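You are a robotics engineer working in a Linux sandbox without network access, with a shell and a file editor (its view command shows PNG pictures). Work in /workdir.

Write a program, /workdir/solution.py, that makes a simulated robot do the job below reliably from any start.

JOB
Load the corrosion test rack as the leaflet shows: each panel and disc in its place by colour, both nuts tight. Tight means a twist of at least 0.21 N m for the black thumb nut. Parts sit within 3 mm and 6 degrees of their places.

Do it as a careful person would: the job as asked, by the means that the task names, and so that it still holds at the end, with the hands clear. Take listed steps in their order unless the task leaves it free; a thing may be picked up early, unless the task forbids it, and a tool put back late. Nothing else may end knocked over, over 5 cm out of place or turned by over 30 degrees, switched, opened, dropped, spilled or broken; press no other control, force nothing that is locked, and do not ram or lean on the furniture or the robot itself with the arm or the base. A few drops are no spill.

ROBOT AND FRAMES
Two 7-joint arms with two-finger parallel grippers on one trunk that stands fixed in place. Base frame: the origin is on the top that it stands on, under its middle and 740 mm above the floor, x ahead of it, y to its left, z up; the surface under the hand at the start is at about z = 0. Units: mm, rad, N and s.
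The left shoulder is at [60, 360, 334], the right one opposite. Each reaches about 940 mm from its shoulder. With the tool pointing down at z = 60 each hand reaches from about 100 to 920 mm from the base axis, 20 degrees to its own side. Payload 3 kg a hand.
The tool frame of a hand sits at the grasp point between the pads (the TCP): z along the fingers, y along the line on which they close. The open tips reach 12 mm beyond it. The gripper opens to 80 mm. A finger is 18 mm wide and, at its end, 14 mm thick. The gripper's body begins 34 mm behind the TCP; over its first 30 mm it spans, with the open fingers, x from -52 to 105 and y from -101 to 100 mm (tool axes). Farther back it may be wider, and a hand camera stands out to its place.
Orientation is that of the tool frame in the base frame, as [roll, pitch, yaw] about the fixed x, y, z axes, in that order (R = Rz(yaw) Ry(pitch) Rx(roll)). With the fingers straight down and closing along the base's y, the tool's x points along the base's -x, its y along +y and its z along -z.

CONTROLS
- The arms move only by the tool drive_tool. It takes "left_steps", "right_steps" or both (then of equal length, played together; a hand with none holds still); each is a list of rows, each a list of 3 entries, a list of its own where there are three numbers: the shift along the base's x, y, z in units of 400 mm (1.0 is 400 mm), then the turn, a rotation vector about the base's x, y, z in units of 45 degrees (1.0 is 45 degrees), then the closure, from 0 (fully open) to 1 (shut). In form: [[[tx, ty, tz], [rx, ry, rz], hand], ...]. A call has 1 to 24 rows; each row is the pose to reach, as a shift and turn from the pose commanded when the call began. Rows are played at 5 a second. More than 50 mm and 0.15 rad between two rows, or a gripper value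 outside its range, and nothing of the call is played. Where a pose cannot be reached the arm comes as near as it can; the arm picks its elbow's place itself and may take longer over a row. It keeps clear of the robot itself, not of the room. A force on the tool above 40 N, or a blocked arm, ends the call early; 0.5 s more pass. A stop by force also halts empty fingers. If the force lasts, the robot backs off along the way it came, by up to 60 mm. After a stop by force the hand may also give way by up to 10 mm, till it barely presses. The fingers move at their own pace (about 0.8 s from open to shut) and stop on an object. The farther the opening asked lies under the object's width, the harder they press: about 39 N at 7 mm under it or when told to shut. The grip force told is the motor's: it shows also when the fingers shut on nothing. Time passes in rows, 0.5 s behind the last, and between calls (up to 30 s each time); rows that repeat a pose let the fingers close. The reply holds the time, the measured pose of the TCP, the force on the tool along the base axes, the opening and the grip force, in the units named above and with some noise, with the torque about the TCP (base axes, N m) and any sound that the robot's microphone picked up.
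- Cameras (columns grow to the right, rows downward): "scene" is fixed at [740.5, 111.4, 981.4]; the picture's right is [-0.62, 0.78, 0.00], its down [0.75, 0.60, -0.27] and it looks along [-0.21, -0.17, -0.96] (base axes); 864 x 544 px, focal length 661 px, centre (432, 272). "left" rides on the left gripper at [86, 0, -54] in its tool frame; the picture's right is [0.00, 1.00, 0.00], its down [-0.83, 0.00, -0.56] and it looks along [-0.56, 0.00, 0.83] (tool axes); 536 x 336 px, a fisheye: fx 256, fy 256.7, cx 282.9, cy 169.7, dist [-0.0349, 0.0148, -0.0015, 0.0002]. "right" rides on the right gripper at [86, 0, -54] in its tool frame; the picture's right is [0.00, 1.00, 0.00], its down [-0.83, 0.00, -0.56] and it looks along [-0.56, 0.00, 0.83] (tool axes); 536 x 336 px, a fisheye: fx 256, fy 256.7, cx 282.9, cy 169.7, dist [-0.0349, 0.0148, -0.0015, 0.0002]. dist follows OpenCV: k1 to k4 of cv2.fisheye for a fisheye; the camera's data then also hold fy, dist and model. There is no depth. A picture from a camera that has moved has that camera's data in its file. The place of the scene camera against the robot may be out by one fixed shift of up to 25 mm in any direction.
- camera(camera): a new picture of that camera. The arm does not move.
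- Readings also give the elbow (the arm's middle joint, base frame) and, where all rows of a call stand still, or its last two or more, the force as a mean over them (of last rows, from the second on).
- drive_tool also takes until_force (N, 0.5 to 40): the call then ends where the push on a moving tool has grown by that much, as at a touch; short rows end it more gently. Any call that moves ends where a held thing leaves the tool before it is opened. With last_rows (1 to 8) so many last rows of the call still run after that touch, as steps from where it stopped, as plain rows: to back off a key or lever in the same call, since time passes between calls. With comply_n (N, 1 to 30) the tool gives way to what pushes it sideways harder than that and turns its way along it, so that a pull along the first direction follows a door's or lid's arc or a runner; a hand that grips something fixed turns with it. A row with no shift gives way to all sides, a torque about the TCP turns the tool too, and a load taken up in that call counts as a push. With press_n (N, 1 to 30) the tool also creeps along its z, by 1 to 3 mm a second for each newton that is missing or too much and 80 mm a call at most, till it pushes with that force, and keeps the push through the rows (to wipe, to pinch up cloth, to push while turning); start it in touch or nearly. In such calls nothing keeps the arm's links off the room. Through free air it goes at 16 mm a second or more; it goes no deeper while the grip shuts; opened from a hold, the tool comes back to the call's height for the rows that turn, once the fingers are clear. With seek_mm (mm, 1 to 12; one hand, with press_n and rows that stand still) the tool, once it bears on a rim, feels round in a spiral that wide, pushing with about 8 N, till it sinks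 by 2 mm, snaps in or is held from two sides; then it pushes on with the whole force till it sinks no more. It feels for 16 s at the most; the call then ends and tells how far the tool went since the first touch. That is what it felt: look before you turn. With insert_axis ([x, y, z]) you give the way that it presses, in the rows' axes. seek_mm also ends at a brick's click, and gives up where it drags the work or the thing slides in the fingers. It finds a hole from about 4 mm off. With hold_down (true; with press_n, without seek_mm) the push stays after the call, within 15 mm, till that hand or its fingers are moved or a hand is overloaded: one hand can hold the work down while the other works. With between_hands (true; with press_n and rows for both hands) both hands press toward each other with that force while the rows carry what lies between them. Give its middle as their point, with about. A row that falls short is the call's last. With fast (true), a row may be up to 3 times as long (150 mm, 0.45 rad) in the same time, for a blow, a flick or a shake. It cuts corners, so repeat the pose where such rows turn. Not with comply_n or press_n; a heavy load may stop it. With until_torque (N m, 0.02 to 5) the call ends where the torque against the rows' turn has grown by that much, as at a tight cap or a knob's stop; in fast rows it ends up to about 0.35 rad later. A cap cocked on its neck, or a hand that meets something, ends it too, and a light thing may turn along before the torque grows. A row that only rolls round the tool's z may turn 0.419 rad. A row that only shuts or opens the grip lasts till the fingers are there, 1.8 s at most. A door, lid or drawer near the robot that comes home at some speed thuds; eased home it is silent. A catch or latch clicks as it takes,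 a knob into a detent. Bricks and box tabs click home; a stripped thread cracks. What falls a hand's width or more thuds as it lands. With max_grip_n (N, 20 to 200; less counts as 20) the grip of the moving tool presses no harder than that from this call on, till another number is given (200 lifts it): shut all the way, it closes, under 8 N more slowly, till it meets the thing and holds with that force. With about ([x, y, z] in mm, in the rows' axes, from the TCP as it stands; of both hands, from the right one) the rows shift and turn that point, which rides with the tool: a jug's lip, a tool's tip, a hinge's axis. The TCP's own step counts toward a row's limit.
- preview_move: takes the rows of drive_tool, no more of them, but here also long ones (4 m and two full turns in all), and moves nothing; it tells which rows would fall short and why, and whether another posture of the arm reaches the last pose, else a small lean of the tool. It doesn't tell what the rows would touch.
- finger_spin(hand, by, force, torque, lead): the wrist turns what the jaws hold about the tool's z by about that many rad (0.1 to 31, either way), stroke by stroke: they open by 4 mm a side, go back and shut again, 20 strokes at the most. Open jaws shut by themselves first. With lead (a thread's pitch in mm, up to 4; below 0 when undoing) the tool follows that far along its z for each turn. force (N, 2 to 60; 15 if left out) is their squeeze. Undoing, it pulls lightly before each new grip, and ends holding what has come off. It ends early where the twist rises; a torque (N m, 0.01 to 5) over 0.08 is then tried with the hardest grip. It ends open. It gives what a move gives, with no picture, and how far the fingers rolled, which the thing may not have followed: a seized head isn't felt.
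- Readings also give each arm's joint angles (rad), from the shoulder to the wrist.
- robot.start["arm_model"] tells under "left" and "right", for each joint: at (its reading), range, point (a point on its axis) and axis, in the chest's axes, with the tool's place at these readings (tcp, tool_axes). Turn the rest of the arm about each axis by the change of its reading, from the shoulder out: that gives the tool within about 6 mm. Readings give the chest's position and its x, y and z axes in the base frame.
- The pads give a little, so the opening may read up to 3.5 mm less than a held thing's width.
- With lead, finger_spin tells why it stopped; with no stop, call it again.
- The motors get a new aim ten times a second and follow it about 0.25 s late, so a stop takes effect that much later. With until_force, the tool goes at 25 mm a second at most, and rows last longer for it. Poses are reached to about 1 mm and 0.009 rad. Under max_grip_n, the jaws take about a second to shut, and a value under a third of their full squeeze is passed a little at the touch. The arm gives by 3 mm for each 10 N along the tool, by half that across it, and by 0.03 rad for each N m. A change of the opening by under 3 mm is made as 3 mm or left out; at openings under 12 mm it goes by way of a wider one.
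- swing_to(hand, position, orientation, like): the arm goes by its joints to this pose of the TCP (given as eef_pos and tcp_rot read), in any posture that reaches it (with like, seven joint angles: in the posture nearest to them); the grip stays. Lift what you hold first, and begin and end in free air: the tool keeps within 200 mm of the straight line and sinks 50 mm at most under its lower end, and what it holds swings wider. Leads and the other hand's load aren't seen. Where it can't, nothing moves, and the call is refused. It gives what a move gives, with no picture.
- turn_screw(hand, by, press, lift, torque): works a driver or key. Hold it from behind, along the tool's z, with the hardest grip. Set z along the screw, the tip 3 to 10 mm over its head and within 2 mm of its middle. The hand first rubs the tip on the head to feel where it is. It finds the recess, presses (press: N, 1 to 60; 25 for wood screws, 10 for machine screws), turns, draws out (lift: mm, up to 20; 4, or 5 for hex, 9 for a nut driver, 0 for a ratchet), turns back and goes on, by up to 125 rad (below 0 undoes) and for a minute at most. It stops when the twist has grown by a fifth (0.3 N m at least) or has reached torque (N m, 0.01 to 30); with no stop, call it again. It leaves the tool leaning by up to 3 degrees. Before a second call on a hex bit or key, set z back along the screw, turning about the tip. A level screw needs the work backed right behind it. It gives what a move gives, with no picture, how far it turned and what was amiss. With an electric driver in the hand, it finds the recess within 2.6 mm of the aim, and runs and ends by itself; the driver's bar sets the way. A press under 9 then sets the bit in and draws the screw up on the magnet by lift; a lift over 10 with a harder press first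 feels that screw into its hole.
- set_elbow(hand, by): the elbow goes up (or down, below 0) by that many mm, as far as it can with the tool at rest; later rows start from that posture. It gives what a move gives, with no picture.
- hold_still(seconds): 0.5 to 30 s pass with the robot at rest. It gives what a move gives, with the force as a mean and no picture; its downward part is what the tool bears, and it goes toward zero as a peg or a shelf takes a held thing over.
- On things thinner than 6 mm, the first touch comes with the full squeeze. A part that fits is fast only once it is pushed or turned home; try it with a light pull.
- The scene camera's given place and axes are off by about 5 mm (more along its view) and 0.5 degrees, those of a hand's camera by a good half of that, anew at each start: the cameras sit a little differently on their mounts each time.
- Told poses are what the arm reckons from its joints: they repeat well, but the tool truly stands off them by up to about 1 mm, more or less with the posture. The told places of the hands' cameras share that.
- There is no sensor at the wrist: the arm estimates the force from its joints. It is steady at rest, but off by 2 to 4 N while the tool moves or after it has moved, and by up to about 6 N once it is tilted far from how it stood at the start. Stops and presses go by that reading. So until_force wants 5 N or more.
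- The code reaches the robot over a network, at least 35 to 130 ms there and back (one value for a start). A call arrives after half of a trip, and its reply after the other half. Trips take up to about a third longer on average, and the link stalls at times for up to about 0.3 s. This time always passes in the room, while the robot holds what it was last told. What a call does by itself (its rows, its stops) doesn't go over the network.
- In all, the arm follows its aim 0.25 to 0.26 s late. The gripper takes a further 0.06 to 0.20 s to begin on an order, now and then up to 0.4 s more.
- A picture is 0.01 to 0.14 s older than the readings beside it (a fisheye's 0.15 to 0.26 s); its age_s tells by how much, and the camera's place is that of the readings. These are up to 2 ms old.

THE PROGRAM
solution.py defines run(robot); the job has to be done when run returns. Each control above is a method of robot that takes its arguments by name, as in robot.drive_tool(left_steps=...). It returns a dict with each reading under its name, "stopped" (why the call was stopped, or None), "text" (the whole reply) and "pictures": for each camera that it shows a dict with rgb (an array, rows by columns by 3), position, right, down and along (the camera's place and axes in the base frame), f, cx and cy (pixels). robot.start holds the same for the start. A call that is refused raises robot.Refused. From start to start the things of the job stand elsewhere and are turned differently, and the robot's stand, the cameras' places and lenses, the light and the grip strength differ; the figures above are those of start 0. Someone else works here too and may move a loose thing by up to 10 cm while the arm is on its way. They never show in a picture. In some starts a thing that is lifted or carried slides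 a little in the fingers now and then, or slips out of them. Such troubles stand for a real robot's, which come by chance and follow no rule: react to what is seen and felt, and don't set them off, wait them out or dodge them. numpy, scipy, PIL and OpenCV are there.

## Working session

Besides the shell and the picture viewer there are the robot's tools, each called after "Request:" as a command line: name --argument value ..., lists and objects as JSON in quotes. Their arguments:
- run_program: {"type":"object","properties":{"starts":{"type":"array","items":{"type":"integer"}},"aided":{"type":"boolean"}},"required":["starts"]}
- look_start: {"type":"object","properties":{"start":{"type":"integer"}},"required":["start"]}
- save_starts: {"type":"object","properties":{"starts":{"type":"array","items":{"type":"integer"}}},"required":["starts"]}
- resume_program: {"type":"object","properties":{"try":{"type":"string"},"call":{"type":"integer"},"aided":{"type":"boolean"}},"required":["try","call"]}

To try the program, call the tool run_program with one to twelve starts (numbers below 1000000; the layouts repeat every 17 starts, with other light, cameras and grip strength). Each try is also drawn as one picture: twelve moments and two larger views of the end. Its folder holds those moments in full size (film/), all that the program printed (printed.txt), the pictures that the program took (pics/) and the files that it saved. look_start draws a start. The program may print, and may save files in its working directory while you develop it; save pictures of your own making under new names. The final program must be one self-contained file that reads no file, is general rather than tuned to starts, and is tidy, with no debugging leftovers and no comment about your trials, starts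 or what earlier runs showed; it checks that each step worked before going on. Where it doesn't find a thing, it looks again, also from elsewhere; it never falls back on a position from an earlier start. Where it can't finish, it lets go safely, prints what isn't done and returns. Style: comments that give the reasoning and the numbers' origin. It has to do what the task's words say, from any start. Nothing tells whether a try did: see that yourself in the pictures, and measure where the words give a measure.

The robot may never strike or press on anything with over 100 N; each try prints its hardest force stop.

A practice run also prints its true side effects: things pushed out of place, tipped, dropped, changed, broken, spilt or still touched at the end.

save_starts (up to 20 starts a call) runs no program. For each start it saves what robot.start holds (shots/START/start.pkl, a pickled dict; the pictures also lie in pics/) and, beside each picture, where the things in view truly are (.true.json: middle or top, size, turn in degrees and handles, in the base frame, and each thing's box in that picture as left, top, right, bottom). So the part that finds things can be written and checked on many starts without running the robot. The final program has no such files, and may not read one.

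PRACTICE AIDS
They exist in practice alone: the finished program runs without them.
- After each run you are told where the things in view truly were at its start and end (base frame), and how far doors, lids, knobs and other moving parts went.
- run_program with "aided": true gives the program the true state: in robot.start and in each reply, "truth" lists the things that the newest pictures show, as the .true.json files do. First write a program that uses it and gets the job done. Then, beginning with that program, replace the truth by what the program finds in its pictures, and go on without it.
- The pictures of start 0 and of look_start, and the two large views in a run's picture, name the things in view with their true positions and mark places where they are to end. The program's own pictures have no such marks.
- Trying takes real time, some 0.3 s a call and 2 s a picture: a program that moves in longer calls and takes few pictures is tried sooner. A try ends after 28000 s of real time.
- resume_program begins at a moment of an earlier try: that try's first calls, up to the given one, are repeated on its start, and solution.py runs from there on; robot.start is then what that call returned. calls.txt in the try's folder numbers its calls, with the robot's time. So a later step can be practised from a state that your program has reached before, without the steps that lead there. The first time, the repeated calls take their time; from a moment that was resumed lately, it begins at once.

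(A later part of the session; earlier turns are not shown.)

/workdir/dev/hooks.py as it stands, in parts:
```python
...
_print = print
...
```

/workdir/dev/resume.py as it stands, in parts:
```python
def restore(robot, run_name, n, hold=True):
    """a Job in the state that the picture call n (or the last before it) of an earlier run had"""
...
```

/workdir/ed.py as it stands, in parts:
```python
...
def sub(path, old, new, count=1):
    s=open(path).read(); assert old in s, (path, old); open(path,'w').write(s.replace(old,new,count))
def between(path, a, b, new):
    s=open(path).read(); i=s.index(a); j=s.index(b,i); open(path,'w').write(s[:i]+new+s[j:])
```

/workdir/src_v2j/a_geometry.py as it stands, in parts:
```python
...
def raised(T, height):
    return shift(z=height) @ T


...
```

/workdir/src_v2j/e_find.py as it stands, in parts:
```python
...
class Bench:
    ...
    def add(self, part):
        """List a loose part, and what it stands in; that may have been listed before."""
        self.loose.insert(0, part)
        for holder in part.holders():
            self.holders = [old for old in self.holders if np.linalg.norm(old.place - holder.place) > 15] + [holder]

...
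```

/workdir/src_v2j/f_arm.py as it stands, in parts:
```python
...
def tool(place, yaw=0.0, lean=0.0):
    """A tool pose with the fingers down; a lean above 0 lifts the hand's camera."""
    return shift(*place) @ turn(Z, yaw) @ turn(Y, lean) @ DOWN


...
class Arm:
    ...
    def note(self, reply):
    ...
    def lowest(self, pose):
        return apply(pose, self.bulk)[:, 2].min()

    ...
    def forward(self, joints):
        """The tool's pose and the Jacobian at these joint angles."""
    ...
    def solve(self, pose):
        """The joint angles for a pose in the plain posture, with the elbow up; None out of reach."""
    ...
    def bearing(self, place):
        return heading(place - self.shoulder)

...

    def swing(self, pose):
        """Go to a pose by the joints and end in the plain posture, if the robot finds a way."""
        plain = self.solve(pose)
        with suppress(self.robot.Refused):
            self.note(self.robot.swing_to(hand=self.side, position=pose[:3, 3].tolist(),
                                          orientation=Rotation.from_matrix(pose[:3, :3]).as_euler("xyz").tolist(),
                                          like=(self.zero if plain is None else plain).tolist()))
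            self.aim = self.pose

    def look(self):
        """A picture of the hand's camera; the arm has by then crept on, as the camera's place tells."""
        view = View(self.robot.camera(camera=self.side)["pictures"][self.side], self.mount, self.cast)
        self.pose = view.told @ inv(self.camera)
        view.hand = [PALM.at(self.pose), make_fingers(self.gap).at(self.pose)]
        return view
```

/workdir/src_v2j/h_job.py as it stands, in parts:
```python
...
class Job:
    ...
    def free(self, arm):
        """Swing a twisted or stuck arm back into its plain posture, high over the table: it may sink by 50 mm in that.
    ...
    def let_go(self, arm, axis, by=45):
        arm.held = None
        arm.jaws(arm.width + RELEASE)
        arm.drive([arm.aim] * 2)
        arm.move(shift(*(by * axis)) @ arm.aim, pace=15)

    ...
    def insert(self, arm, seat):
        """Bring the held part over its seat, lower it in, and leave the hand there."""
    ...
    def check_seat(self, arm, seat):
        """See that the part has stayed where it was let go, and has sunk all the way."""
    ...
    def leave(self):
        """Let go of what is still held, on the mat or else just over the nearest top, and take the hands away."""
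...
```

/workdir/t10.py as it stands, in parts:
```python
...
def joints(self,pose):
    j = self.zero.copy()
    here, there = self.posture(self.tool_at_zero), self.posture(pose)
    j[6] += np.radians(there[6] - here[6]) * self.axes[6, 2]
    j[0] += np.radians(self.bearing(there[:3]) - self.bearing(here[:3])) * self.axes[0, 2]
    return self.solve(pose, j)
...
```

```bash
cd /workdir && sed -n 1,420p src/h_job.py
```

```text
# ---------------------------------------------------------------- the job

# Out to the side and above the leaflet, where a hand is in the way of neither the other one nor its view.
PARKS = {"right": (380, -520, 330), "left": (380, 600, 330)}
# The force reading is off by up to 4 N in motion, and the loose rack slides from about 30 N on.
TOUCH, PUSH = 9, 8
# The jaws open this much beyond a part's width to let go of it.
RELEASE = 8
# The task asks for 0.21 N m. Measurements scatter by 0.06 N m, so two of them have to show a margin:
# the larger one if the grip is strong enough for that.
TIGHT, AMPLY_TIGHT = 0.25, 0.33


class Mishap(Exception):
    """A step went wrong in a way that a new attempt may mend. A part that went astray is near place."""

    def __init__(self, text, place=None):
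        super().__init__(text)
        self.place = place


class Hopeless(Exception):
    """The job can't be finished."""


class Job:
    def __init__(self, robot):
        self.robot = robot
        self.arms = [Arm(robot, side) for side in PARKS]
        mat = find_mat([View(picture) for picture in robot.start["pictures"].values()])
        self.bench = Bench(mat, [arm.shoulder for arm in self.arms])
        self.todo, self.done = list(leaflet_steps()), []
        self.parked = set()
        self.shunned = []   # tool poses at which a hand met something unseen
        self.denied = []    # places of the wrist to which the robot has found no way since the last move
        self.confirmed = None   # the part that was last found again where a doubtful picture had shown it

    # ---- getting about

    def other(self, arm):
        return self.arms[arm is self.arms[0]]

    def arms_for(self, place):
        """Both arms, first the one that has the place nearer to mid reach."""
        return sorted(self.arms, key=lambda arm: abs(np.linalg.norm((place - arm.shoulder)[:2]) - 420))

    def route(self, arm, goal, *then):
        """Poses that take a hand to goal over all that stands on the table, if it can go on through then; or None."""
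        wrist = apply(goal, WRIST)
        if (any(np.linalg.norm(twist_to(goal, bad) * [1, 1, 1, 40, 40, 40]) < 20 for bad in self.shunned)
                or sum(who is arm and np.linalg.norm(wrist - place) < 20 for who, place in self.denied) > 3):
            return None
        if self.other(arm).held is None:
            self.park(self.other(arm))
        if arm.wound:
            self.free(arm)
        paths = (arm.course(goal, height) for height in (self.bench.top() + 15, 290))
        path = next((path for path in paths
                     if all(distance(self.bench.walls, apply(pose, arm.bulk)).min() > 8 for pose in path[1:-1])), None)
        if path is None or arm.reaches([*path, *then]):
            return path
        stuck = all(who is not arm for who, _ in self.denied) and not arm.reaches(path[:1])
        self.denied.append((arm, wrist))
        if stuck:
            self.free(arm)
            return self.route(arm, goal, *then)
        return None

    def free(self, arm):
        """Swing a twisted or stuck arm back into its plain posture, high over the table: it may sink by 50 mm in that.

        An arm that is stretched, or has joints in line, can't go straight up; a step aside frees it.
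        """
        space, height = Space(self.bench), self.bench.top() + 90
        for aside in sorted(grid(60, 30), key=np.linalg.norm):
            start = shift(*aside) @ arm.aim
            path = [start, raised(start, max(0, height - arm.lowest(start)))]
            clear = not aside.any() or space.passable([arm.aim, start], arm.gap, 3)
            if clear and arm.reaches(path) and not arm.move(*path):
                out = unit(self.bench.within(start[:3, 3], 0, (50, -400), (200, 400)) - arm.shoulder)
                place = np.r_[arm.shoulder[:2] + 500 * unit(out[:2]), 380]
                arm.swing(tool(place, arm.bearing(place) + arm.mid_roll))
                break
        self.parked.discard(arm)
        self.check_grip(arm)

    def follow(self, arm, *poses, **options):
        self.parked.discard(arm)
        self.denied = []
        stopped = arm.move(*poses, **options)
        self.check_grip(arm)
        if stopped:
            self.shunned.append(poses[-1])
            raise Mishap(f"the {arm.side} hand was stopped on its way")

    def travel(self, arm, path):
        self.follow(arm, *path)
        arm.tuck()

    def park(self, arm):
        if arm in self.parked:
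            return
        goal = tool(self.bench.within(PARKS[arm.side], 190, (-np.inf, FENCES[0]), (np.inf, FENCES[1])))
        for stuck in (arm.wound, True):
            if stuck:
                self.free(arm)
            if not arm.move(*arm.course(goal, 290)):
                arm.tuck()
                self.parked.add(arm)
                return
        raise Hopeless(f"the {arm.side} hand can't get out of the way")

    # ---- looking

    def look(self, arm):
        view = arm.look()
        view.bench = self.bench
        return view

    def view_of(self, arm, target, span, yaw, lean, unlike=()):
        """A picture of target from span mm away, with the tool about at that yaw and lean; None out of reach.

        It is taken from another side than the views in unlike.
        """
        space = Space(self.bench)
        changes = sorted(itertools.product(range(-180, 180, 15), (0, -10, -20, 12, 24), (0, 80)),
                         key=lambda change: np.abs(change) @ [1 / 30, 1 / 10, 1 / 40])
        for more_yaw, more_lean, more_span in changes:
            pose = tool((0, 0, 0), yaw + more_yaw, lean + more_lean)
            camera = pose @ arm.camera
            pose = shift(*(target - camera[:3, 3] - (span + more_span) * camera[:3, 2])) @ pose
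            too_low = max(0, self.bench.top() + 15 - arm.lowest(pose))
            pose = shift(*(camera[:3, 2] * too_low / camera[2, 2])) @ pose
            new = all(angle((pose @ arm.camera)[:3, 3] - target, view.eye - target) > 25 for view in unlike)
            path = new and arm.room(pose) > 0.15 and space.body_clear(pose, 25) and self.route(arm, pose)
            if path:
                self.travel(arm, path)
                return self.look(arm)
        return None

    def views_round(self, target, span, yaws=None, lean=5):
        """Pictures of target from two sides, by the arm that holds something, else the better one that can."""
        views = []
        for arm in [arm for arm in self.arms if arm.held is not None] or self.arms_for(target):
            for yaw in yaws or [arm.bearing(target) + arm.mid_roll + roll for roll in (-55, 55)]:
                view = self.view_of(arm, target, span, yaw, lean, views)
                if not view:
                    break
                views.append(view)
                if len(views) > 1:
                    return views
        return views

    def sweep(self, arm, yaw, lean):
        """Pictures of the arm's half of the table, from its end to the middle."""
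        side, mat = np.sign(arm.shoulder[1]), self.bench.mat.pose
        views = [self.view_of(arm, apply(mat, (20, side * v, 0)), 380, heading(mat[:3, 0]) + yaw, lean)
                 for v in (430, 250, 70)]
        return [view for view in views if view]

    def survey(self):
        """Look over the table, calibrate both hand cameras on the rack, and list the parts."""
        bench, views = self.bench, []
        for arm in self.arms:
            # The panels on the left would be edge-on from straight above, so that half is seen aslant.
            seen = self.sweep(arm, *((0, 24) if arm.side == "right" else (180, 12)))
            if not views:
                self.locate_rack(seen[-1:])
            side = np.sign(arm.shoulder[1])
            middle = arm.bearing(bench.rack.place) + arm.mid_roll
            close = [self.view_of(arm, bench.rack.place + 40 * Z, 200, middle + side * roll, lean)
                     for roll, lean in ((70, 20), (-20, -10), (-110, 10))]
            close = [view for view in close if view]
            arm.mount, rack = calibrate(bench.rack, close)
            if agreement(rack, close) < RACK_SURE:
                self.locate_rack(close)
                arm.mount, rack = calibrate(bench.rack, close)
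            bench.rack = rack.at(levelled(rack.pose))
            arm.cast = bench.cast(seen + close)
            for view in seen + close:
                view.pose, view.cast = view.told @ arm.mount, arm.cast
            views += seen + close
        bench.lay_out(find_flat(bench.mat, views, 36, 3)[0].pose)
        self.take_stock(views)
        for yaw in (90, -90):
            if self.missing():
                views += [view for arm in self.arms for view in self.sweep(arm, yaw, 10)]
                self.take_stock(views)

    def locate_rack(self, views=()):
        """Find the rack, which may have been moved by 100 mm; in more pictures if these don't show it."""
        bench = self.bench
        rack, seen = find_flat(bench.rack, views, 130, 9, bench.loose)
        if seen < RACK_SURE:
            rack, seen = find_flat(bench.rack, self.views_round(bench.rack.place, 330), 150, 45, bench.loose)
        if seen < RACK_SEEN:
            raise Hopeless("the rack isn't found")
        bench.rack = rack

    def track_rack(self, views, *hiding):
        """Follow the rack, which slides by some millimetres as parts go in; tells whether the views show it."""
        others = [*hiding, *self.bench.parts()]
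        rack = slide(self.bench.rack, views, grid(7, 1), others)[0]
        rack = fit(rack, views, prior(np.eye(4), (5, 5, 0.7), (0.15, 0.15, 2)), others)
        if agreement(rack, views, others) < RACK_SEEN:
            return False
        self.bench.rack = rack.at(levelled(rack.pose))
        return True

    def missing(self):
        """How many parts of each kind and colour are still needed, but neither listed nor held."""
        needed = Counter((seat.part.kind, seat.part.colour) for seat in self.todo)
        held = [arm.held for arm in self.arms if arm.held is not None]
        return needed - Counter((part.kind, part.colour) for part in self.bench.loose + held)

    def take_stock(self, views, *area):
        """List the missing parts that the views show: coloured and large ones first, which no other resembles."""
        bench, missing = self.bench, self.missing()
        if missing and not any(holder.name == "white cup" for holder in bench.holders):
            missing[CUP, "white"] = 1
        for kind, colour in sorted(missing, key=lambda key: (key[1] not in HUES, -key[0].half)):
            count = missing[kind, colour]
            for part, like in find_parts(kind, colour, count, views, bench, *area)[:count + 2]:
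                if kind is CUP and like > SURE:
                    bench.holders.append(part)
                    break
                if self.missing()[kind, colour]:
                    # Outside a holder, only close pictures tell well how a part lies and which way up it is.
                    plain = kind.reversible and part.tilt < 5 and like > SURE and not area
                    closer = None if plain and part.held_up else self.inspect(part)
                    if closer or plain:
                        bench.add(closer or part)

    def inspect(self, part, taken=()):
        """The part as close pictures from two sides show it, with those already taken; None if they don't."""
        if part.kind is TUBE and 45 < part.tilt < 135:
            # A low look at each end tells which of them is open.
            views = self.views_round(part.place, 170, [heading(part.axis) + yaw for yaw in (15, 165)], lean=-18)
        else:
            views = self.views_round(part.place, 170)
        found = find_parts(part.kind, part.colour, 1, [*views, *taken], self.bench, part.place, 1.5 * part.kind.reach)
        if not found or found[0][1] < SEEN:
            return None
        part = found[0][0]
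        return part.at(part.pose @ turn(Y, 180)) if part.kind is TUBE and gaping(part, views) < 0 else part

    def search(self, place):
        """Look for the missing parts as far round a place as they are moved, or mostly roll."""
        place = self.bench.within(np.r_[place[:2], MAT_TOP], 60)
        self.take_stock(self.views_round(place, 340), place, 230)

    # ---- picking up

    def choices(self, seat):
        """The loose parts for the seat, first those that stand upright."""
        wanted = seat.part.kind, seat.part.colour
        for yaw in (None, 0, 120, -120):
            if yaw is not None:
                self.take_stock([view for arm in self.arms for view in self.sweep(arm, yaw, 15)])
            parts = [part for part in self.bench.loose if (part.kind, part.colour) == wanted]
            if parts:
                return sorted(parts, key=lambda part: part.tilt > 20)
        raise Hopeless(f"no {seat.part.name} is to be found")

    def seat_for(self, part):
        return next(seat for seat in self.todo if seat.part.kind is part.kind)

    def plans(self, part, seat, shifting=True, instead=None):
        """(arm, grasp, steepest): first the grasps in which the part can go straight to its seat.

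        Then those from which it can be set down more upright, and with shifting those that just get
        it out of an awkward place; steepest is the tilt which it is then to stay under. A panel
        can't be stood up on the mat, so it is passed to the other hand. The part may be imagined instead of another.
        """
        space, spots = Space(self.bench, instead or part), free_spots(self.bench, part.place, instead or part)
        options = grasps(self.arms_for(part.place), part)

        def onward(arm, grasp, steepest):
            held, grip = grasp.held, grasp.grip
            if steepest is None:
                return self.seatings(arm, held, grip.width, seat, space)
            if part.kind is PANEL:
                return self.passings(arm, held, space)
            return self.set_downs(arm, held, grip.width, spots, steepest, space)

        aims = [None, part.tilt - 10] + [part.tilt + 25] * shifting
        for steepest, (margin, deep) in itertools.product(aims, ((4, True), (4, False), (1.5, False))):
            dead_ends = set()
            for arm, grasp in options:
                way_on = arm, tuple(np.round(grasp.held.axis, 1)), grasp.grip
                fitting = grasp.grip is part.kind.grips[0] and angle(grasp.held.axis, -Z) < part.kind.askew
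                if way_on in dead_ends or steepest is None and not fitting:
                    continue
                grasp = space.admit(grasp, margin, deep)
                if grasp and min(arm.room(grasp.pose), arm.room(raised(grasp.pose, 130))) > 0.1:
                    if next(onward(arm, grasp, steepest), None):
                        yield arm, grasp, steepest
                    else:
                        dead_ends.add(way_on)

    def seatings(self, arm, held, width, seat, space):
        """The tool poses with the held part in its seat, each with that in which it is about to enter."""
        goal = self.bench.rack.pose @ seat.part.pose
        for pose in placings(arm, held, goal, self.bench.rack.place):
            entering, over = (goal @ seat.entry(depth) @ inv(goal) @ pose for depth in (7, -max(10, sinkage(held))))
            if (space.lowest(pose, goal[:3, 2], seat, width + RELEASE) is not None and space.body_clear(entering, 4)
                    and min(arm.room(pose), arm.room(raised(over, 20))) > 0.1):
                yield pose, over

    def set_downs(self, arm, held, width, spots, steepest, space):
        for spot in spots:
            for pose, rest in settings(arm, held, spot, steepest):
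                if (space.body_clear(pose, 4) and space.fingers_clear(raised(pose, 0.5), width + RELEASE, 3)
                        and rest.distance(space.points).min() > 8
                        and min(arm.room(pose), arm.room(raised(pose, 130))) > 0.1):
                    yield pose, rest

    def passings(self, arm, held, space):
        taker = self.other(arm)
        for pose, grasp in meetings(arm, taker, held):
            if all(hand.room(at @ shift(z=-back)) > 0.15 and space.body_clear(at @ shift(z=-back), 15)
                   for hand, at in ((arm, pose), (taker, grasp.pose)) for back in (0, 70)):
                yield pose, grasp

    def recognise(self, part, views, listed):
        """The part as these last pictures show it, to about half a millimetre; it replaces the one listed."""
        self.bench.loose.remove(listed)
        others = self.bench.things()
        seen, like = settle(slide(part, views, grid(7, 1), others)[0], views, others)
        # Its colour is known by now, so clear edges will do: those of an empty place have a support below 0.2.
        if like < (LIKELY if listed is self.confirmed else SEEN) and agreement(seen, views, others) < 0.55:
            self.confirmed = self.inspect(part, views)
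            if self.confirmed:
                self.bench.add(self.confirmed)
                raise Mishap(f"the {part.name} doesn't lie as was thought")
            raise Mishap(f"the {part.name} is no longer where it was", part.place)
        self.bench.add(seen)
        return seen

    def pick(self, part, seat):
        """Take a part; returns the arm and the tilt under which the part has to be set down first, if at all.

        Returns None where no hand can take it.
        """
        # The hand that is about to take a panel sees it edge-on, so that is looked at beforehand.
        if part.kind is PANEL:
            part = self.recognise(part, self.views_round(part.place, 170), part)
        for arm, grasp, steepest in self.plans(part, seat):
            path = self.route(arm, grasp.above(45), grasp.pose)
            if path:
                break
        else:
            return None
        arm.opening = grasp.opening
        self.travel(arm, path)
        # A part that has fallen behind a fitted one may be hidden from here; it is taken as it was seen before.
        view = None if part.kind is PANEL else self.look(arm)
        if view and view.sees(part.rim(), others=self.bench.things(part)).mean() > 0.25:
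            part = self.recognise(grasp.part, [view], part)
            grasp = Grasp(part, part.pose @ inv(grasp.held.pose), grasp.grip, grasp.opening)
        self.bench.loose.remove(part)

        # On a thin part that lies flat every tenth counts, so there the fingertips feel for the top.
        tips = make_fingers(grasp.opening).at(grasp.pose).skin(10)
        feel = 3 * ((tips[:, 2] - self.bench.floor(tips)).min() < 2 and np.ptp(part.rim()[:, 2]) < 8)
        stopped = (arm.move(grasp.above(22), pace=25)
                   or arm.move(grasp.above(-feel), pace=3 if feel else 6, until_force=TOUCH))
        if stopped and arm.pose[2, 3] > grasp.pose[2, 3] + max(2.5, grasp.spare):
            self.shunned.append(path[-1])
            arm.move(grasp.above(45))
            raise Mishap(f"the fingers met something above the {part.name}", part.place)
        if not self.pinch(arm, grasp):
            arm.move(grasp.above(45))
            raise Mishap(f"the jaws didn't shut on the {part.name}", part.place)
        self.follow(arm, grasp.above(30), pace=12)
        return arm, steepest

    def pushes(self, part, seat):
        """(arm, start, way) for the pushes that bring a part to where a hand can take it."""
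        space = Space(self.bench, part)
        for way, moved in ways_out(self.bench, part):
            for arm, start in shoves(self.arms_for(part.place), part, way):
                end = shift(*way) @ start
                poses = [raised(start, 70), start, end, raised(end, 70)]
                if space.passable(poses, 0, 1) and min(map(arm.room, poses)) > 0.1:
                    if any(self.plans(moved, seat, instead=part)):
                        yield arm, start, way + 3 * unit(way)
                    break

    def push_clear(self, part, seat):
        """Push a part out of a place where the fingers can't get round it; it has to be found anew after that."""
        for arm, start, way in self.pushes(part, seat):
            path = self.route(arm, raised(start, 70), start, shift(*way) @ start)
            if path:
                arm.opening = 0.0
                self.travel(arm, path)
                self.bench.loose.remove(part)
                # The fingertips feel for the top, and go along just above it.
                arm.move(raised(start, -3), pace=5, until_force=TOUCH)
                if arm.pose[2, 3] < start[2, 3] + 1:
                    start = raised(start, arm.pose[2, 3] + 1.5 - start[2, 3])
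                    arm.move(start)
                    arm.move(shift(*way) @ start, pace=5, until_force=TOUCH)
                    arm.move(shift(*(-3 * unit(way))) @ arm.aim)
                else:
                    self.shunned.append(path[-1])
                arm.move(raised(arm.aim, 70), pace=15)
                raise Mishap(f"the {part.name} had to be pushed clear", part.place + way)

    def pinch(self, arm, grasp):
        """Shut the jaws, and tell whether they have the part; if not, they open again."""
        arm.jaws(0, max_grip_n=grasp.part.kind.squeeze)
        # The pads give by up to 3.5 mm, and shut on nothing the jaws read 0.
        if not max(grasp.grip.width - 4.5, 1.5) < arm.gap < grasp.grip.width + 1.3:
            arm.jaws(grasp.opening)
            return False
        # The jaws draw the part to their middle; along the pads it stays as it was met.
        missed = inv(arm.pose) @ grasp.pose
```

```bash
cd /workdir && sed -n 420,790p src/h_job.py
```

```text
        missed = inv(arm.pose) @ grasp.pose
        missed[1, 3] = 0
        arm.held, arm.width = Part(grasp.part.kind, grasp.part.colour, missed @ grasp.held.pose), arm.gap
        return True

    def check_grip(self, arm):
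        if arm.held is not None and arm.gap < max(arm.width - 3, arm.width / 2):
            name, arm.held = arm.held.name, None
            arm.jaws(30)
            raise Mishap(f"the {name} slipped out of the fingers", arm.pose[:3, 3])

    def let_go(self, arm, axis, by=45):
        arm.held = None
        arm.jaws(arm.width + RELEASE)
        arm.drive([arm.aim] * 2)
        arm.move(shift(*(by * axis)) @ arm.aim, pace=15)

    def set_down(self, arm, steepest=181):
        """Put the held part on a free spot of the mat, and see how it has come to rest."""
        space, spots, prospects = Space(self.bench), free_spots(self.bench, arm.pose[:3, 3]), {}

        def promising(option):
            rest = option[1]
            way = *np.round(rest.place / 40), *np.round(2 * rest.axis)
            if way not in prospects:
                prospects[way] = any(self.plans(rest, self.seat_for(rest), shifting=False))
            return prospects[way] and rest.distance(space.points).min() > 22

        # Best so that a hand can bring it on from there, with room for a finger all round.
        first, second = (self.set_downs(arm, arm.held, arm.width, spots, steepest, space) for _ in range(2))
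        for pose, rest in itertools.islice(itertools.chain(filter(promising, first), second), 80):
            path = self.route(arm, raised(pose, 20), pose)
            if path:
                break
        else:
            raise Hopeless(f"there is no place to put the {arm.held.name} down")
        self.travel(arm, path)
        arm.move(raised(pose, -2), pace=4, until_force=6)
        self.check_grip(arm)
        # A panel that topples lies on the lower finger, which has to be drawn out lengthwise.
        self.let_go(arm, -arm.pose[:3, 2] if rest.kind is PANEL else Z)
        part = self.inspect(rest)
        if part is None:
            raise Mishap(f"the {rest.name} didn't stay where it was put", rest.place)
        self.bench.add(part)

    def hand_over(self, giver):
        """Pass the held part to the other hand, which takes it as it is to be fitted; returns that arm."""
        taker = self.other(giver)
        for pose, grasp in itertools.islice(self.passings(giver, giver.held, Space(self.bench)), 12):
            path = self.route(giver, pose)
            if path:
                self.travel(giver, path)
                path = self.route(taker, grasp.pose @ shift(z=-70), grasp.pose)
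                if path:
                    break
        else:
            raise Mishap(f"the hands can't pass the {giver.held.name}")
        taker.opening = grasp.opening
        self.travel(taker, path)
        taken = not taker.move(grasp.pose, pace=8, until_force=TOUCH) and self.pinch(taker, grasp)
        if not taken:
            taker.move(path[-1])
            raise Mishap(f"the other hand missed the {giver.held.name}")
        self.let_go(giver, -giver.pose[:3, 2], 70)
        return taker

    # ---- fitting

    def sight(self, arm):
        """One picture for how the part lies in the fingers and where the rack is; tells whether that was seen."""
        view = self.look(arm)
        held = arm.held.at(arm.pose @ arm.held.pose)
        # Between flat pads it can slide along them and turn about the line on which they close.
        # A panel is edge-on and shows none of that.
        free = int(held.kind is not PANEL)
        slips = free * np.array([x * arm.pose[:3, 0] + z * arm.pose[:3, 2]
                                 for x in range(-6, 7) for z in np.arange(-4, sinkage(arm.held))])
        tries = [slide(held.at(arm.pose @ turn(Y, degrees) @ arm.held.pose), [view], slips)
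                 for degrees in range(-24 * free, 24 * free + 1, 4)]
        known = prior(arm.pose, (0.1 + 2 * free, 0.5, 0.1 + 2 * free), (1, 0.1 + 4 * free, 1))
        tries = [fit(start, [view], known) for start in (held, max(tries, key=score)[0])]
        stayed, slid = (agreement(part, [view]) for part in tries)
        held = tries[int(slid > stayed + 0.04)]
        arm.held = held.at(inv(arm.pose) @ held.pose)
        return self.track_rack([view], held)

    def insert(self, arm, seat):
        """Bring the held part over its seat, lower it in, and leave the hand there."""
        for attempt in range(4):
            for pose, over in self.seatings(arm, arm.held, arm.width, seat, Space(self.bench)):
                near = np.linalg.norm(twist_to(arm.aim, over) * [1, 1, 1, 60, 60, 60]) < 40 and not arm.wound
                path = [over] if near else self.route(arm, over)
                if path:
                    break
            else:
                raise Mishap(f"the hand can't bring the {seat.name}")
            self.travel(arm, path)
            if not self.sight(arm):
                self.locate_rack()
            elif self.lower(arm, seat, pose, attempt):
                return
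        raise Mishap(f"the {seat.name} won't go in")

    def lower(self, arm, seat, planned, attempt):
        """Feel the held part into its seat, and tell whether it went in; if not, the hand backs out."""
        goal = self.bench.rack.pose @ seat.part.pose
        axis, is_panel = goal[:3, 2], seat.part.kind is PANEL
        spin = min((turn(Z, degrees) for degrees in range(0, 360, 180 if is_panel else 1)),
                   key=lambda spin: np.linalg.norm(twist_to(planned, goal @ spin @ inv(arm.held.pose))[3:]))

        def at(entry):
            return goal @ entry @ spin @ inv(arm.held.pose)

        def short_of(entry):
            return (arm.pose - at(entry))[:3, 3] @ axis

        def sunk():
            return seat.way - short_of(np.eye(4))

        def feel(entry, pace, force=TOUCH):
            stopped = arm.move(at(entry), pace=pace, until_force=force)
            self.check_grip(arm)
            return stopped

        def seek(width):
            arm.drive([arm.aim] * 3, press_n=PUSH, seek_mm=width, insert_axis=(-axis).tolist())
            self.check_grip(arm)

        def gauge():
            """Find out how far a panel has slid in the fingers, by where its corner meets the top beside the slot."""
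            self.follow(arm, at(shift(5) @ seat.entry(-sinkage(arm.held))), pace=10)
            feel(shift(5) @ seat.entry(15), 2.5)
            arm.held = arm.held.at(arm.held.pose @ shift(z=-short_of(seat.entry(0))))
            self.follow(arm, at(shift(5) @ seat.entry(-5)), pace=10)

        def hop():
            """The slot is 1.1 mm wider than the panel is thick. Rubbing round for it would turn the
            panel between the pads, so the corner hops across till it goes down unhindered."""
            for aside in map(shift, (0, 0.8, -0.8, 1.6, -1.6, 2.4, -2.4)):
                self.follow(arm, at(aside @ seat.entry(-5)), pace=10)
                if not feel(aside @ seat.entry(7), 2.5) or short_of(seat.entry(4)) < 0:
                    # Along to the slot's end and a little beyond, upright against it, and back to the middle.
                    for inset, degrees in ((-2 - attempt, 14), (-2 - attempt, 0), (0, 0)):
                        feel(aside @ seat.entry(7, inset, degrees), 3, 2 * TOUCH)
                    feel(aside @ end, 4)
                    return

        height = Space(self.bench).lowest(at(np.eye(4)), axis, seat, arm.width + RELEASE)
        if height is None:
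            return False
        end = shift(z=height or -1.5)
        if is_panel:
            # Where less of it is left between the pads they give more, by up to a millimetre.
            if attempt or arm.gap < arm.width - 0.4:
                gauge()
            if not feel(seat.entry(-5), 5):
                hop()
        else:
            self.follow(arm, at(seat.entry(-3)), pace=10)
            feel(end, 5)
            # The tube leans in its socket, so its mouth follows the funnel's spiral by some millimetres.
            if sunk() < seat.least:
                seek((6 if seat.part.kind is FUNNEL else 4) + attempt)
            # A stud widens 21 mm under its tip. A disc tips off that step by itself, a spacer may stay on it.
            if seat.part.kind is SPACER and seat.least < sunk() < 25:
                seek(2)
        if sunk() < seat.least:
            self.follow(arm, shift(*((max(sunk(), 0) + 10) * axis)) @ arm.aim, pace=10)
            return False
        return True

    def tighten(self, arm, seat):
        """Run the nut down its stud, and twist it on until it is measured to be tight."""
        place, grip = apply(arm.pose, arm.held.place), NUT.grips[0]
        over = (grip.frame[2, 3] + grip.deepest) * Z
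        down = np.r_[place[:2], seat.part.place[2]] + over
        arm.held = None
        arm.jaws(arm.width + RELEASE + 4)
        arm.move(tool(place + over, heading(-arm.aim[:3, 0])))
        series = 0
        for _ in range(8):
            # It has five turns to go, of 1.5 mm each, and a call lasts for some three.
            arm.note(self.robot.finger_spin(hand=arm.side, by=31, lead=1.5, force=15, torque=AMPLY_TIGHT))
            arm.aim = arm.pose
            if arm.reply["stopped"] or arm.pose[2, 3] < down[2] - 2:
                # That stop goes by a reading which errs widely in motion, so it proves nothing.
                twist, series = self.wrench(arm, down), series + 1
                if twist > TIGHT:
                    print(f"The {seat.name} is tight: it withstands {twist:.2f} N m.")
                    return
                if series > 3:
                    break
        print(f"Not done: the {seat.name} couldn't be measured to be tight.")

    def wrench(self, arm, place):
        """Twist the nut at place on with the hardest grip; returns the torque that it twice withstood.

        The pads slip on the 12 ribs, and bite twice as well at one of each 30 degrees as on average:
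        0.33 N m with the weakest grip, 0.7 with the strongest. So the strokes step through two ribs.
        """
        arm.unroll()
        twists = [0.0]
        for yaw in heading(-arm.aim[:3, 0]) + np.arange(30, -30, -5):
            arm.move(tool(place, yaw))
            arm.jaws(0)
            arm.drive([arm.aim @ turn(Z, degrees) for degrees in (2, 4, 6, 6)])
            # The reading is off by 0.1 N m or more after each move, but stays so while only the jaws open.
            loaded = arm.torque
            arm.jaws(arm.width + RELEASE + 4)
            arm.drive([arm.aim] * 2)
            twists = sorted([*twists, loaded - arm.torque])
            if twists[-2] > AMPLY_TIGHT:
                break
        return twists[-2]

    def standing(self, seat, views):
        """The seat's part as the views show it, there or stuck higher up; its likeness, and whether it is home."""
        self.track_rack(views, seat.part.at(self.bench.rack.pose @ seat.part.pose))
        part = seat.part.at(self.bench.rack.pose @ seat.settled.pose)
        others = [thing for thing in self.bench.things() if not np.allclose(thing.pose, part.pose)]
        tries = [slide(part, views, shifts, others)[0]
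                 for shifts in (grid(1, 1), np.arange(0, seat.way + 5)[:, None] * part.axis)]
        tries = [fit(start, views, prior(np.eye(4), (1, 1, 1.5), (2, 2, 2)), others) for start in tries]
        low, high = (likeness(seen, views, others) for seen in tries)
        seen, like = (tries[1], high) if high > low + 0.1 else (tries[0], low)
        # The task allows 3 mm and 6 degrees; the pictures err by a millimetre or so.
        return seen, like, (seen.place - part.place) @ part.axis < 3.5 and angle(seen.axis, part.axis) < 6

    def check_seat(self, arm, seat):
        """See that the part has stayed where it was let go, and has sunk all the way."""
        place = apply(self.bench.rack.pose, seat.part.place)
        views = [] if seat.part.kind is PANEL else [self.look(arm)]
        seen, like, home = self.standing(seat, views)
        if like < SEEN or not home:
            seen, like, home = self.standing(seat, views + self.views_round(place, 170))
        # It was felt to go in, so a poor likeness alone doesn't prove it gone.
        if like > LIKELY and home:
            return
        if seat.part.kind is NUT and like > LIKELY:
            raise Hopeless(f"the {seat.name} is tight before it is down")
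        if like > SEEN:
            self.bench.add(seen)
        raise Mishap(f"the {seat.name} isn't home", place)

    # ---- the steps

    def recover(self, mishap, seat):
        """Empty the hands and find what went astray; tells whether it has fallen home by itself."""
        for arm in self.arms:
            if arm.held is not None:
                self.set_down(arm)
        if mishap.place is not None and self.missing():
            place = apply(self.bench.rack.pose, seat.part.place)
            if seat is self.todo[0] and np.linalg.norm((place - mishap.place)[:2]) < 40:
                seen, like, home = self.standing(seat, self.views_round(place, 170))
                if like > SEEN:
                    if home and seat.part.kind is not NUT:
                        return True
                    self.bench.add(seen)
            if self.missing():
                self.search(mishap.place)
        return False

    def persist(self, step, seat):
        """Try a step again and again until it tells that it is done."""
        mishap = None
        for _ in range(12):
            try:
                if mishap and self.recover(mishap, seat):
                    return
                mishap = None
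                if step(seat):
                    return
            except Mishap as new:
                print(f"Trying again: {new}.")
                mishap = new if new.place is not None or not mishap else mishap
        raise Hopeless(f"the {seat.name} failed time and again")

    def make_room(self, seat):
        """Move one part out of the way that the panels would shut in; tells whether none is left."""
        bench = self.bench
        panels = [later.settled for later in self.todo if later.part.kind is PANEL]
        for part in bench.loose:
            if not part.held_up and bench.rack.distance(part.place, 130) < 130:
                bench.fitted = panels
                shut_in = not any(self.plans(part, self.seat_for(part)))
                bench.fitted = []
                picked = shut_in and self.pick(part, self.seat_for(part))
                if picked:
                    self.set_down(picked[0])
                    return False
        return True

    def fill(self, seat):
        """Fit a part in the seat, or only stand it up first; tells whether it is fitted."""
        picked = next(filter(None, (self.pick(part, seat) for part in self.choices(seat))), None)
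        if not picked:
            for part in self.choices(seat):
                self.push_clear(part, seat)
            if not self.shunned:
                raise Hopeless(f"no hand can take the {seat.part.name} where it lies")
            self.shunned = []
            raise Mishap(f"only ways to the {seat.part.name} are left on which a hand was stopped")
        arm, steepest = picked
        if steepest is not None:
            if seat.part.kind is not PANEL:
                self.set_down(arm, steepest)
                return False
            arm = self.hand_over(arm)
        self.insert(arm, seat)
        if seat.part.kind is NUT:
            self.tighten(arm, seat)
        self.let_go(arm, (self.bench.rack.pose @ seat.part.pose)[:3, 2])
        self.check_seat(arm, seat)
        return True

    def review(self):
        """Put back on the list what later work has unseated; the nuts hold all that is on the studs."""
        views = self.views_round(self.bench.rack.place + 70 * Z, 250)
        for seat in list(self.done):
            if seat.part.kind in (PANEL, TUBE, FUNNEL):
                _, like, home = self.standing(seat, views)
                if like < LIKELY or like > SEEN and not home:
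                    self.bench.fitted.remove(seat.settled)
                    self.done.remove(seat)
                    self.todo.append(seat)

    def work_off(self):
        while self.todo:
            self.persist(self.fill, self.todo[0])
            self.done.append(self.todo.pop(0))
            self.bench.fitted.append(self.done[-1].settled)

    def run(self):
        self.survey()
        self.persist(self.make_room, self.todo[0])
        self.work_off()
        self.review()
        self.work_off()

    def leave(self):
        """Let go of what is still held, on the mat or else just over the nearest top, and take the hands away."""
        for arm in self.arms:
            if arm.held is not None:
                with suppress(Mishap, Hopeless):
                    self.set_down(arm)
            if arm.held is not None:
                arm.move(raised(arm.aim, -arm.aim[2, 3]), pace=5, until_force=TOUCH)
                self.let_go(arm, Z)
            # They may still be shut on something that is fitted.
            arm.jaws(arm.gap + RELEASE)
        for arm in self.arms:
            with suppress(Hopeless):
                self.park(arm)


def run(robot):
    job = Job(robot)
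    try:
        job.run()
        print("All parts are seen in their places.")
    except Exception as trouble:    # whatever has ended the job, the hands have to let go
        print(f"Stopped: {trouble}. Not done: {', '.join(seat.name for seat in job.todo) or 'the last look'}.")
    job.leave()
```

```bash
cd /workdir && cat exp/e42.py; cat exp/e41.py; cat dev/resume.py; cat build.sh; ls -d */ | head -30; ls runs 2>/dev/null | tail -20
```

```text
def experiment(robot):
    job = restore(robot, '045_start166', 195); arm = job.arms[1]
    _print(arm.joints, arm.pose[:3,3])
    def attempt(name, pose, like):
        try:
            kw = {} if like is None else {'like': list(map(float, like))}
            r = robot.swing_to(hand='left', position=pose[:3, 3].tolist(), orientation=Rotation.from_matrix(pose[:3, :3]).as_euler("xyz").tolist(), **kw)
            arm.note(r); arm.aim = arm.pose; _print(name, 'OK', arm.joints.round(2)); return True
        except robot.Refused as e:
            _print(name, str(e)[:30]); return False
    def goal(deg, r, z):
        place = np.r_[arm.shoulder[:2] + r * np.array([np.cos(np.radians(deg)), np.sin(np.radians(deg))]), z]
        return tool(place, arm.bearing(place) + arm.mid_roll)
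    attempt('same+10', raised(arm.pose, 10), arm.joints)
    for deg, r, z in ((-42, 500, 380), (-42, 500, 280), (-42, 600, 380), (-42, 500, 480), (-20, 500, 380), (0, 500, 380), (0, 600, 380)):
        g = goal(deg, r, z); q = arm.solve(g)
        if attempt(f'{deg} {r} {z} {q.round(1)}', g, q): break
def experiment(robot):
    t = robot.start['t']; log('>> t', t)
    if t > 1000:
        job = restore(robot, '041_start147', 612, hold=False); advance(job)
    else:
        job = restore(robot, '041_start150', 430, hold=False); job.search(np.array([488., -142, 41]))
    job.parked.add(job.arms[1])
    job.todo = job.todo[:2]
    try: job.work_off()
    finally: job.leave()


def restore(robot, run_name, n, hold=True):
    """a Job in the state that the picture call n (or the last before it) of an earlier run had"""
    import glob
    d = f'/workdir/runs/{run_name}'
    N = sorted(int(f.split('/s')[-1][:-4]) for f in glob.glob(d + '/s*.pkl'))
    KINDS = {k.name: k for k in (PANEL, DISC, SPACER, NUT, TUBE, FUNNEL, CUP)}
    job = Job.__new__(Job); job.robot = robot
    pics = robot.start.get('pictures') or {}
    for side in PARKS:
        if side not in pics: pics[side] = robot.camera(camera=side)['pictures'][side]
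    robot.start['pictures'] = pics
    job.arms = [Arm(robot, side) for side in PARKS]
    import os, types
    first = types.SimpleNamespace(start=pickle.load(open('/workdir/shots/0/start.pkl', 'rb')))
    for a in job.arms:
        b = Arm(first, a.side)
        for key in ('zero', 'pivots', 'axes', 'tool_at_zero', 'mid_roll', 'shoulder', 'other_shoulder'): setattr(a, key, getattr(b, key))
    for k in N:
        if k > n: break
        s = pickle.load(open(f'{d}/s{k:03d}.pkl', 'rb')); side = pickle.load(open(f'{d}/p{k:03d}.pkl', 'rb'))['side']
        arm = job.arms[side == 'left']; arm.mount, arm.cast = s['mount'], s['cast']
    b = job.bench = Bench(make_mat().at(s['mat']), [a.shoulder for a in job.arms]); b.rack = b.rack.at(s['rack'])
    b.loose = [Part(KINDS[k], c, T, h) for k, c, T, h in s['loose']]
    for name, T in s['holders']:
        if name == 'holder': b.holders.append(Thing('holder', [(PANEL if T[2, 3] > 30 else DISC).holder], T))
        else: b.holders.append(Part(CUP, 'white', T))
    job.todo = list(leaflet_steps()); k = len(s['fitted']); job.done, job.todo = job.todo[:k], job.todo[k:]; b.fitted = [x.settled for x in job.done]
    job.parked, job.shunned, job.denied, job.confirmed = set(), [], [], None
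    if s['held'] and hold:
        arm.held = Part(KINDS[s['held'][0]], s['held'][1], s['held'][2]); arm.width = arm.gap; arm.opening = 0.0
    return job
def advance(job):
    job.done.append(job.todo.pop(0)); job.bench.fitted.append(job.done[-1].settled)
def run(robot):
    try: experiment(Spy(robot))
    except Exception:
        log(traceback.format_exc()); _print(traceback.format_exc()[-700:])
#!/bin/bash
# usage: build.sh [extra files]
cd /workdir; cat src/*.py "$@" > solution.py; python3 -m py_compile solution.py
__pycache__/
dev/
exp/
pics/
runs/
shots/
src/
src_v1/
src_v2e/
src_v2f/
src_v2h/
src_v2i/
src_v2j/
start0/
v/
041_start152
041_start153
041_start154
041_start162
042_start147
043_start150
044_start150
045_start146
045_start155
045_start156
045_start157
045_start158
045_start159
045_start160
045_start161
045_start163
045_start164
045_start165
045_start166
046_start166
```

```bash
cd /workdir && python3 - <<'E'
from ed import *
between(A, '    def swing(self, pose):', '    def look(self):', '''    def swing(self, joints, height):
        """Go by the joints to about these angles, but end above height; tells whether the robot found a way."""
        pose = self.forward(joints)[0]
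        pose = raised(pose, max(0, height - self.lowest(pose)))
        with suppress(self.robot.Refused):
            self.note(self.robot.swing_to(hand=self.side, position=pose[:3, 3].tolist(), like=joints.tolist(),
                                          orientation=Rotation.from_matrix(pose[:3, :3]).as_euler("xyz").tolist()))
            self.aim = self.pose
            return True
        return False

    def unwind(self, pose, height):
        """Swing to a pose in the plain posture; in shorter legs where the robot refuses a long one."""
        plain = self.solve(pose)
        for legs in (1, 3, 8):
            way = np.linspace(self.joints, self.zero if plain is None else plain, legs + 1)[1:]
            if all(self.swing(joints, height) for joints in way):
                return

''')
sub(J, "arm.swing(tool(place, arm.bearing(place) + arm.mid_roll))", "arm.unwind(tool(place, arm.bearing(place) + arm.mid_roll), height)")
E
grep -n "def swing" -A28 src/f_arm.py
cat > exp/e43.py <<'E'
def experiment(robot):
    job = restore(robot, '045_start166', 195); arm = job.arms[1]
    job.parked.add(job.arms[0])
    _print(arm.joints, arm.pose[:3,3])
    old = Arm.swing
    def sw(self, joints, height):
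        ok = old(self, joints, height); _print('swing', joints.round(1), ok, self.joints.round(1), self.pose[:3,3].round(), round(self.lowest(self.pose))); return ok
    Arm.swing = sw
    job.free(arm)
    seat = job.todo[0]
    try:
        job.insert(arm, seat)
        job.let_go(arm, (job.bench.rack.pose @ seat.part.pose)[:3, 2])
        job.check_seat(arm, seat)
        _print('seated', seat.name)
    finally:
        job.leave()
E
./build.sh dev/log.py dev/hooks.py dev/resume.py exp/e43.py; cat ed.py
```

```text
189:    def swing(self, joints, height):
190-        """Go by the joints to about these angles, but end above height; tells whether the robot found a way."""
191-        pose = self.forward(joints)[0]
192-        pose = raised(pose, max(0, height - self.lowest(pose)))
193-        with suppress(self.robot.Refused):
194-            self.note(self.robot.swing_to(hand=self.side, position=pose[:3, 3].tolist(), like=joints.tolist(),
195-                                          orientation=Rotation.from_matrix(pose[:3, :3]).as_euler("xyz").tolist()))
196-            self.aim = self.pose
197-            return True
198-        return False
199-
200-    def unwind(self, pose, height):
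201-        """Swing to a pose in the plain posture; in shorter legs where the robot refuses a long one."""
202-        plain = self.solve(pose)
203-        for legs in (1, 3, 8):
204-            way = np.linspace(self.joints, self.zero if plain is None else plain, legs + 1)[1:]
205-            if all(self.swing(joints, height) for joints in way):
206-                return
207-
208-    def look(self):
209-        """A picture of the hand's camera; the arm has by then crept on, as the camera's place tells."""
210-        view = View(self.robot.camera(camera=self.side)["pictures"][self.side], self.mount, self.cast)
211-        self.pose = view.told @ inv(self.camera)
212-        view.hand = [PALM.at(self.pose), make_fingers(self.gap).at(self.pose)]
213-        return view
A='src/f_arm.py'; K='src/b_kit.py'; F='src/e_find.py'; J='src/h_job.py'; P='src/g_plan.py'; V='src/c_view.py'; G='src/a_geometry.py'; D='src/d_fit.py'
def sub(path, old, new, count=1):
    s=open(path).read(); assert old in s, (path, old); open(path,'w').write(s.replace(old,new,count))
def between(path, a, b, new):
    s=open(path).read(); i=s.index(a); j=s.index(b,i); open(path,'w').write(s[:i]+new+s[j:])
```

Request:
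resume_program --try "045_start166" --call 205

```text
start 166: the program ran to its end; ended at 485 s after 39 calls; force stops 0; side effects: none; picture: runs/047_start166/film.png
truly, at the start (base frame, mm): steel disc middle [465.0, -246.0, 20.0], turned 90.0 degrees; nylon spacer middle [356.0, -130.0, 16.0], turned 93.0 degrees; copper disc middle [390.0, -312.0, 20.0], turned 90.0 degrees; nylon spacer middle [447.0, -452.0, 8.0], turned 76.0 degrees; brass disc middle [390.0, -180.0, 20.0], turned 90.0 degrees; nylon spacer middle [569.0, -159.0, 16.0], turned 92.0 degrees; steel disc middle [465.0, -312.0, 20.0], turned 90.0 degrees; nylon spacer middle [545.0, -408.0, 8.0], turned 34.0 degrees; copper disc middle [465.0, -180.0, 20.0], turned 90.0 degrees; nylon spacer middle [648.0, -189.0, 16.0], turned 159.0 degrees; brass disc middle [390.0, -246.0, 20.0], turned 90.0 degrees; nylon spacer middle [553.0, -276.0, 16.0], turned 50.0 degrees; red scribed panel middle [385.0, 300.0, 48.0], turned 90.0 degrees; white scribed panel middle [460.0, 215.0, 48.0], turned 90.0 degrees; blue scribed panel middle [385.0, 215.0, 48.0], turned 90.0 degrees; green scribed panel middle [460.0, 300.0, 48.0], turned 90.0 degrees
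truly, at the end (base frame, mm): steel disc middle [465.0, -246.0, 20.0], turned 90.0 degrees; nylon spacer middle [356.0, -130.0, 16.0], turned 93.0 degrees; copper disc middle [390.0, -312.0, 20.0], turned 90.0 degrees; nylon spacer middle [447.0, -452.0, 8.0], turned 76.0 degrees; brass disc middle [390.0, -180.0, 20.0], turned 90.0 degrees; nylon spacer middle [569.0, -159.0, 16.0], turned 92.0 degrees; steel disc middle [465.0, -312.0, 20.0], turned 90.0 degrees; nylon spacer middle [545.0, -408.0, 8.0], turned 34.0 degrees; copper disc middle [465.0, -180.0, 20.0], turned 90.0 degrees; nylon spacer middle [648.0, -189.0, 16.0], turned 159.0 degrees; brass disc middle [390.0, -246.0, 20.0], turned 90.0 degrees; nylon spacer middle [553.0, -276.0, 16.0], turned 50.0 degrees; red scribed panel middle [410.0, -86.0, 69.0], turned 90.0 degrees; white scribed panel middle [410.0, -22.0, 69.0], turned 90.0 degrees; blue scribed panel middle [410.0, 42.0, 69.0], turned 90.0 degrees; green scribed panel middle [460.0, 300.0, 48.0], turned 90.0 degrees
[ 2.257 -0.309 -1.312  2.262  2.491 -0.571 -3.407] [394.6  60.  277.6]
swing [ 0.5 -0.2  0.1  2.1  0.   1.2 -0.8] False [ 2.3 -0.3 -1.3  2.3  2.5 -0.6 -3.4] [394.  60. 278.] 212
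swing [ 1.7 -0.3 -0.9  2.2  1.7  0.  -2.5] False [ 2.3 -0.3 -1.3  2.3  2.5 -0.6 -3.4] [394.  60. 278.] 212
swing [ 2.  -0.3 -1.1  2.2  2.2 -0.4 -3.1] True [ 2.1 -0.3 -1.2  2.3  2.1 -0.4 -3. ] [473.  40. 333.] 272
swing [ 1.8 -0.3 -1.   2.2  1.9 -0.1 -2.7] True [ 1.8 -0.3 -1.   2.2  1.9 -0.1 -2.8] [522.  17. 397.] 342
swing [ 1.6 -0.3 -0.8  2.2  1.6  0.1 -2.4] True [ 1.5 -0.2 -0.7  2.2  1.6  0.1 -2.4] [539.  -7. 453.] 391
swing [ 1.4 -0.2 -0.6  2.2  1.2  0.3 -2.1] True [ 1.3 -0.2 -0.6  2.2  1.3  0.3 -2.1] [531. -26. 482.] 419
swing [ 1.1 -0.2 -0.5  2.2  0.9  0.5 -1.8] True [ 1.1 -0.2 -0.4  2.2  0.9  0.5 -1.8] [513. -33. 480.] 419
swing [ 0.9 -0.2 -0.3  2.2  0.6  0.7 -1.4] True [ 0.9 -0.2 -0.3  2.2  0.6  0.7 -1.4] [497. -16. 450.] 382
swing [ 0.7 -0.2 -0.1  2.2  0.3  1.  -1.1] True [ 0.7 -0.2 -0.1  2.2  0.3  1.  -1.1] [488.  29. 411.] 340
swing [ 0.5 -0.2  0.1  2.1  0.   1.2 -0.8] True [ 0.5 -0.2  0.1  2.1  0.   1.2 -0.8] [488. 101. 380.] 310
seated blue panel in slot 3
```

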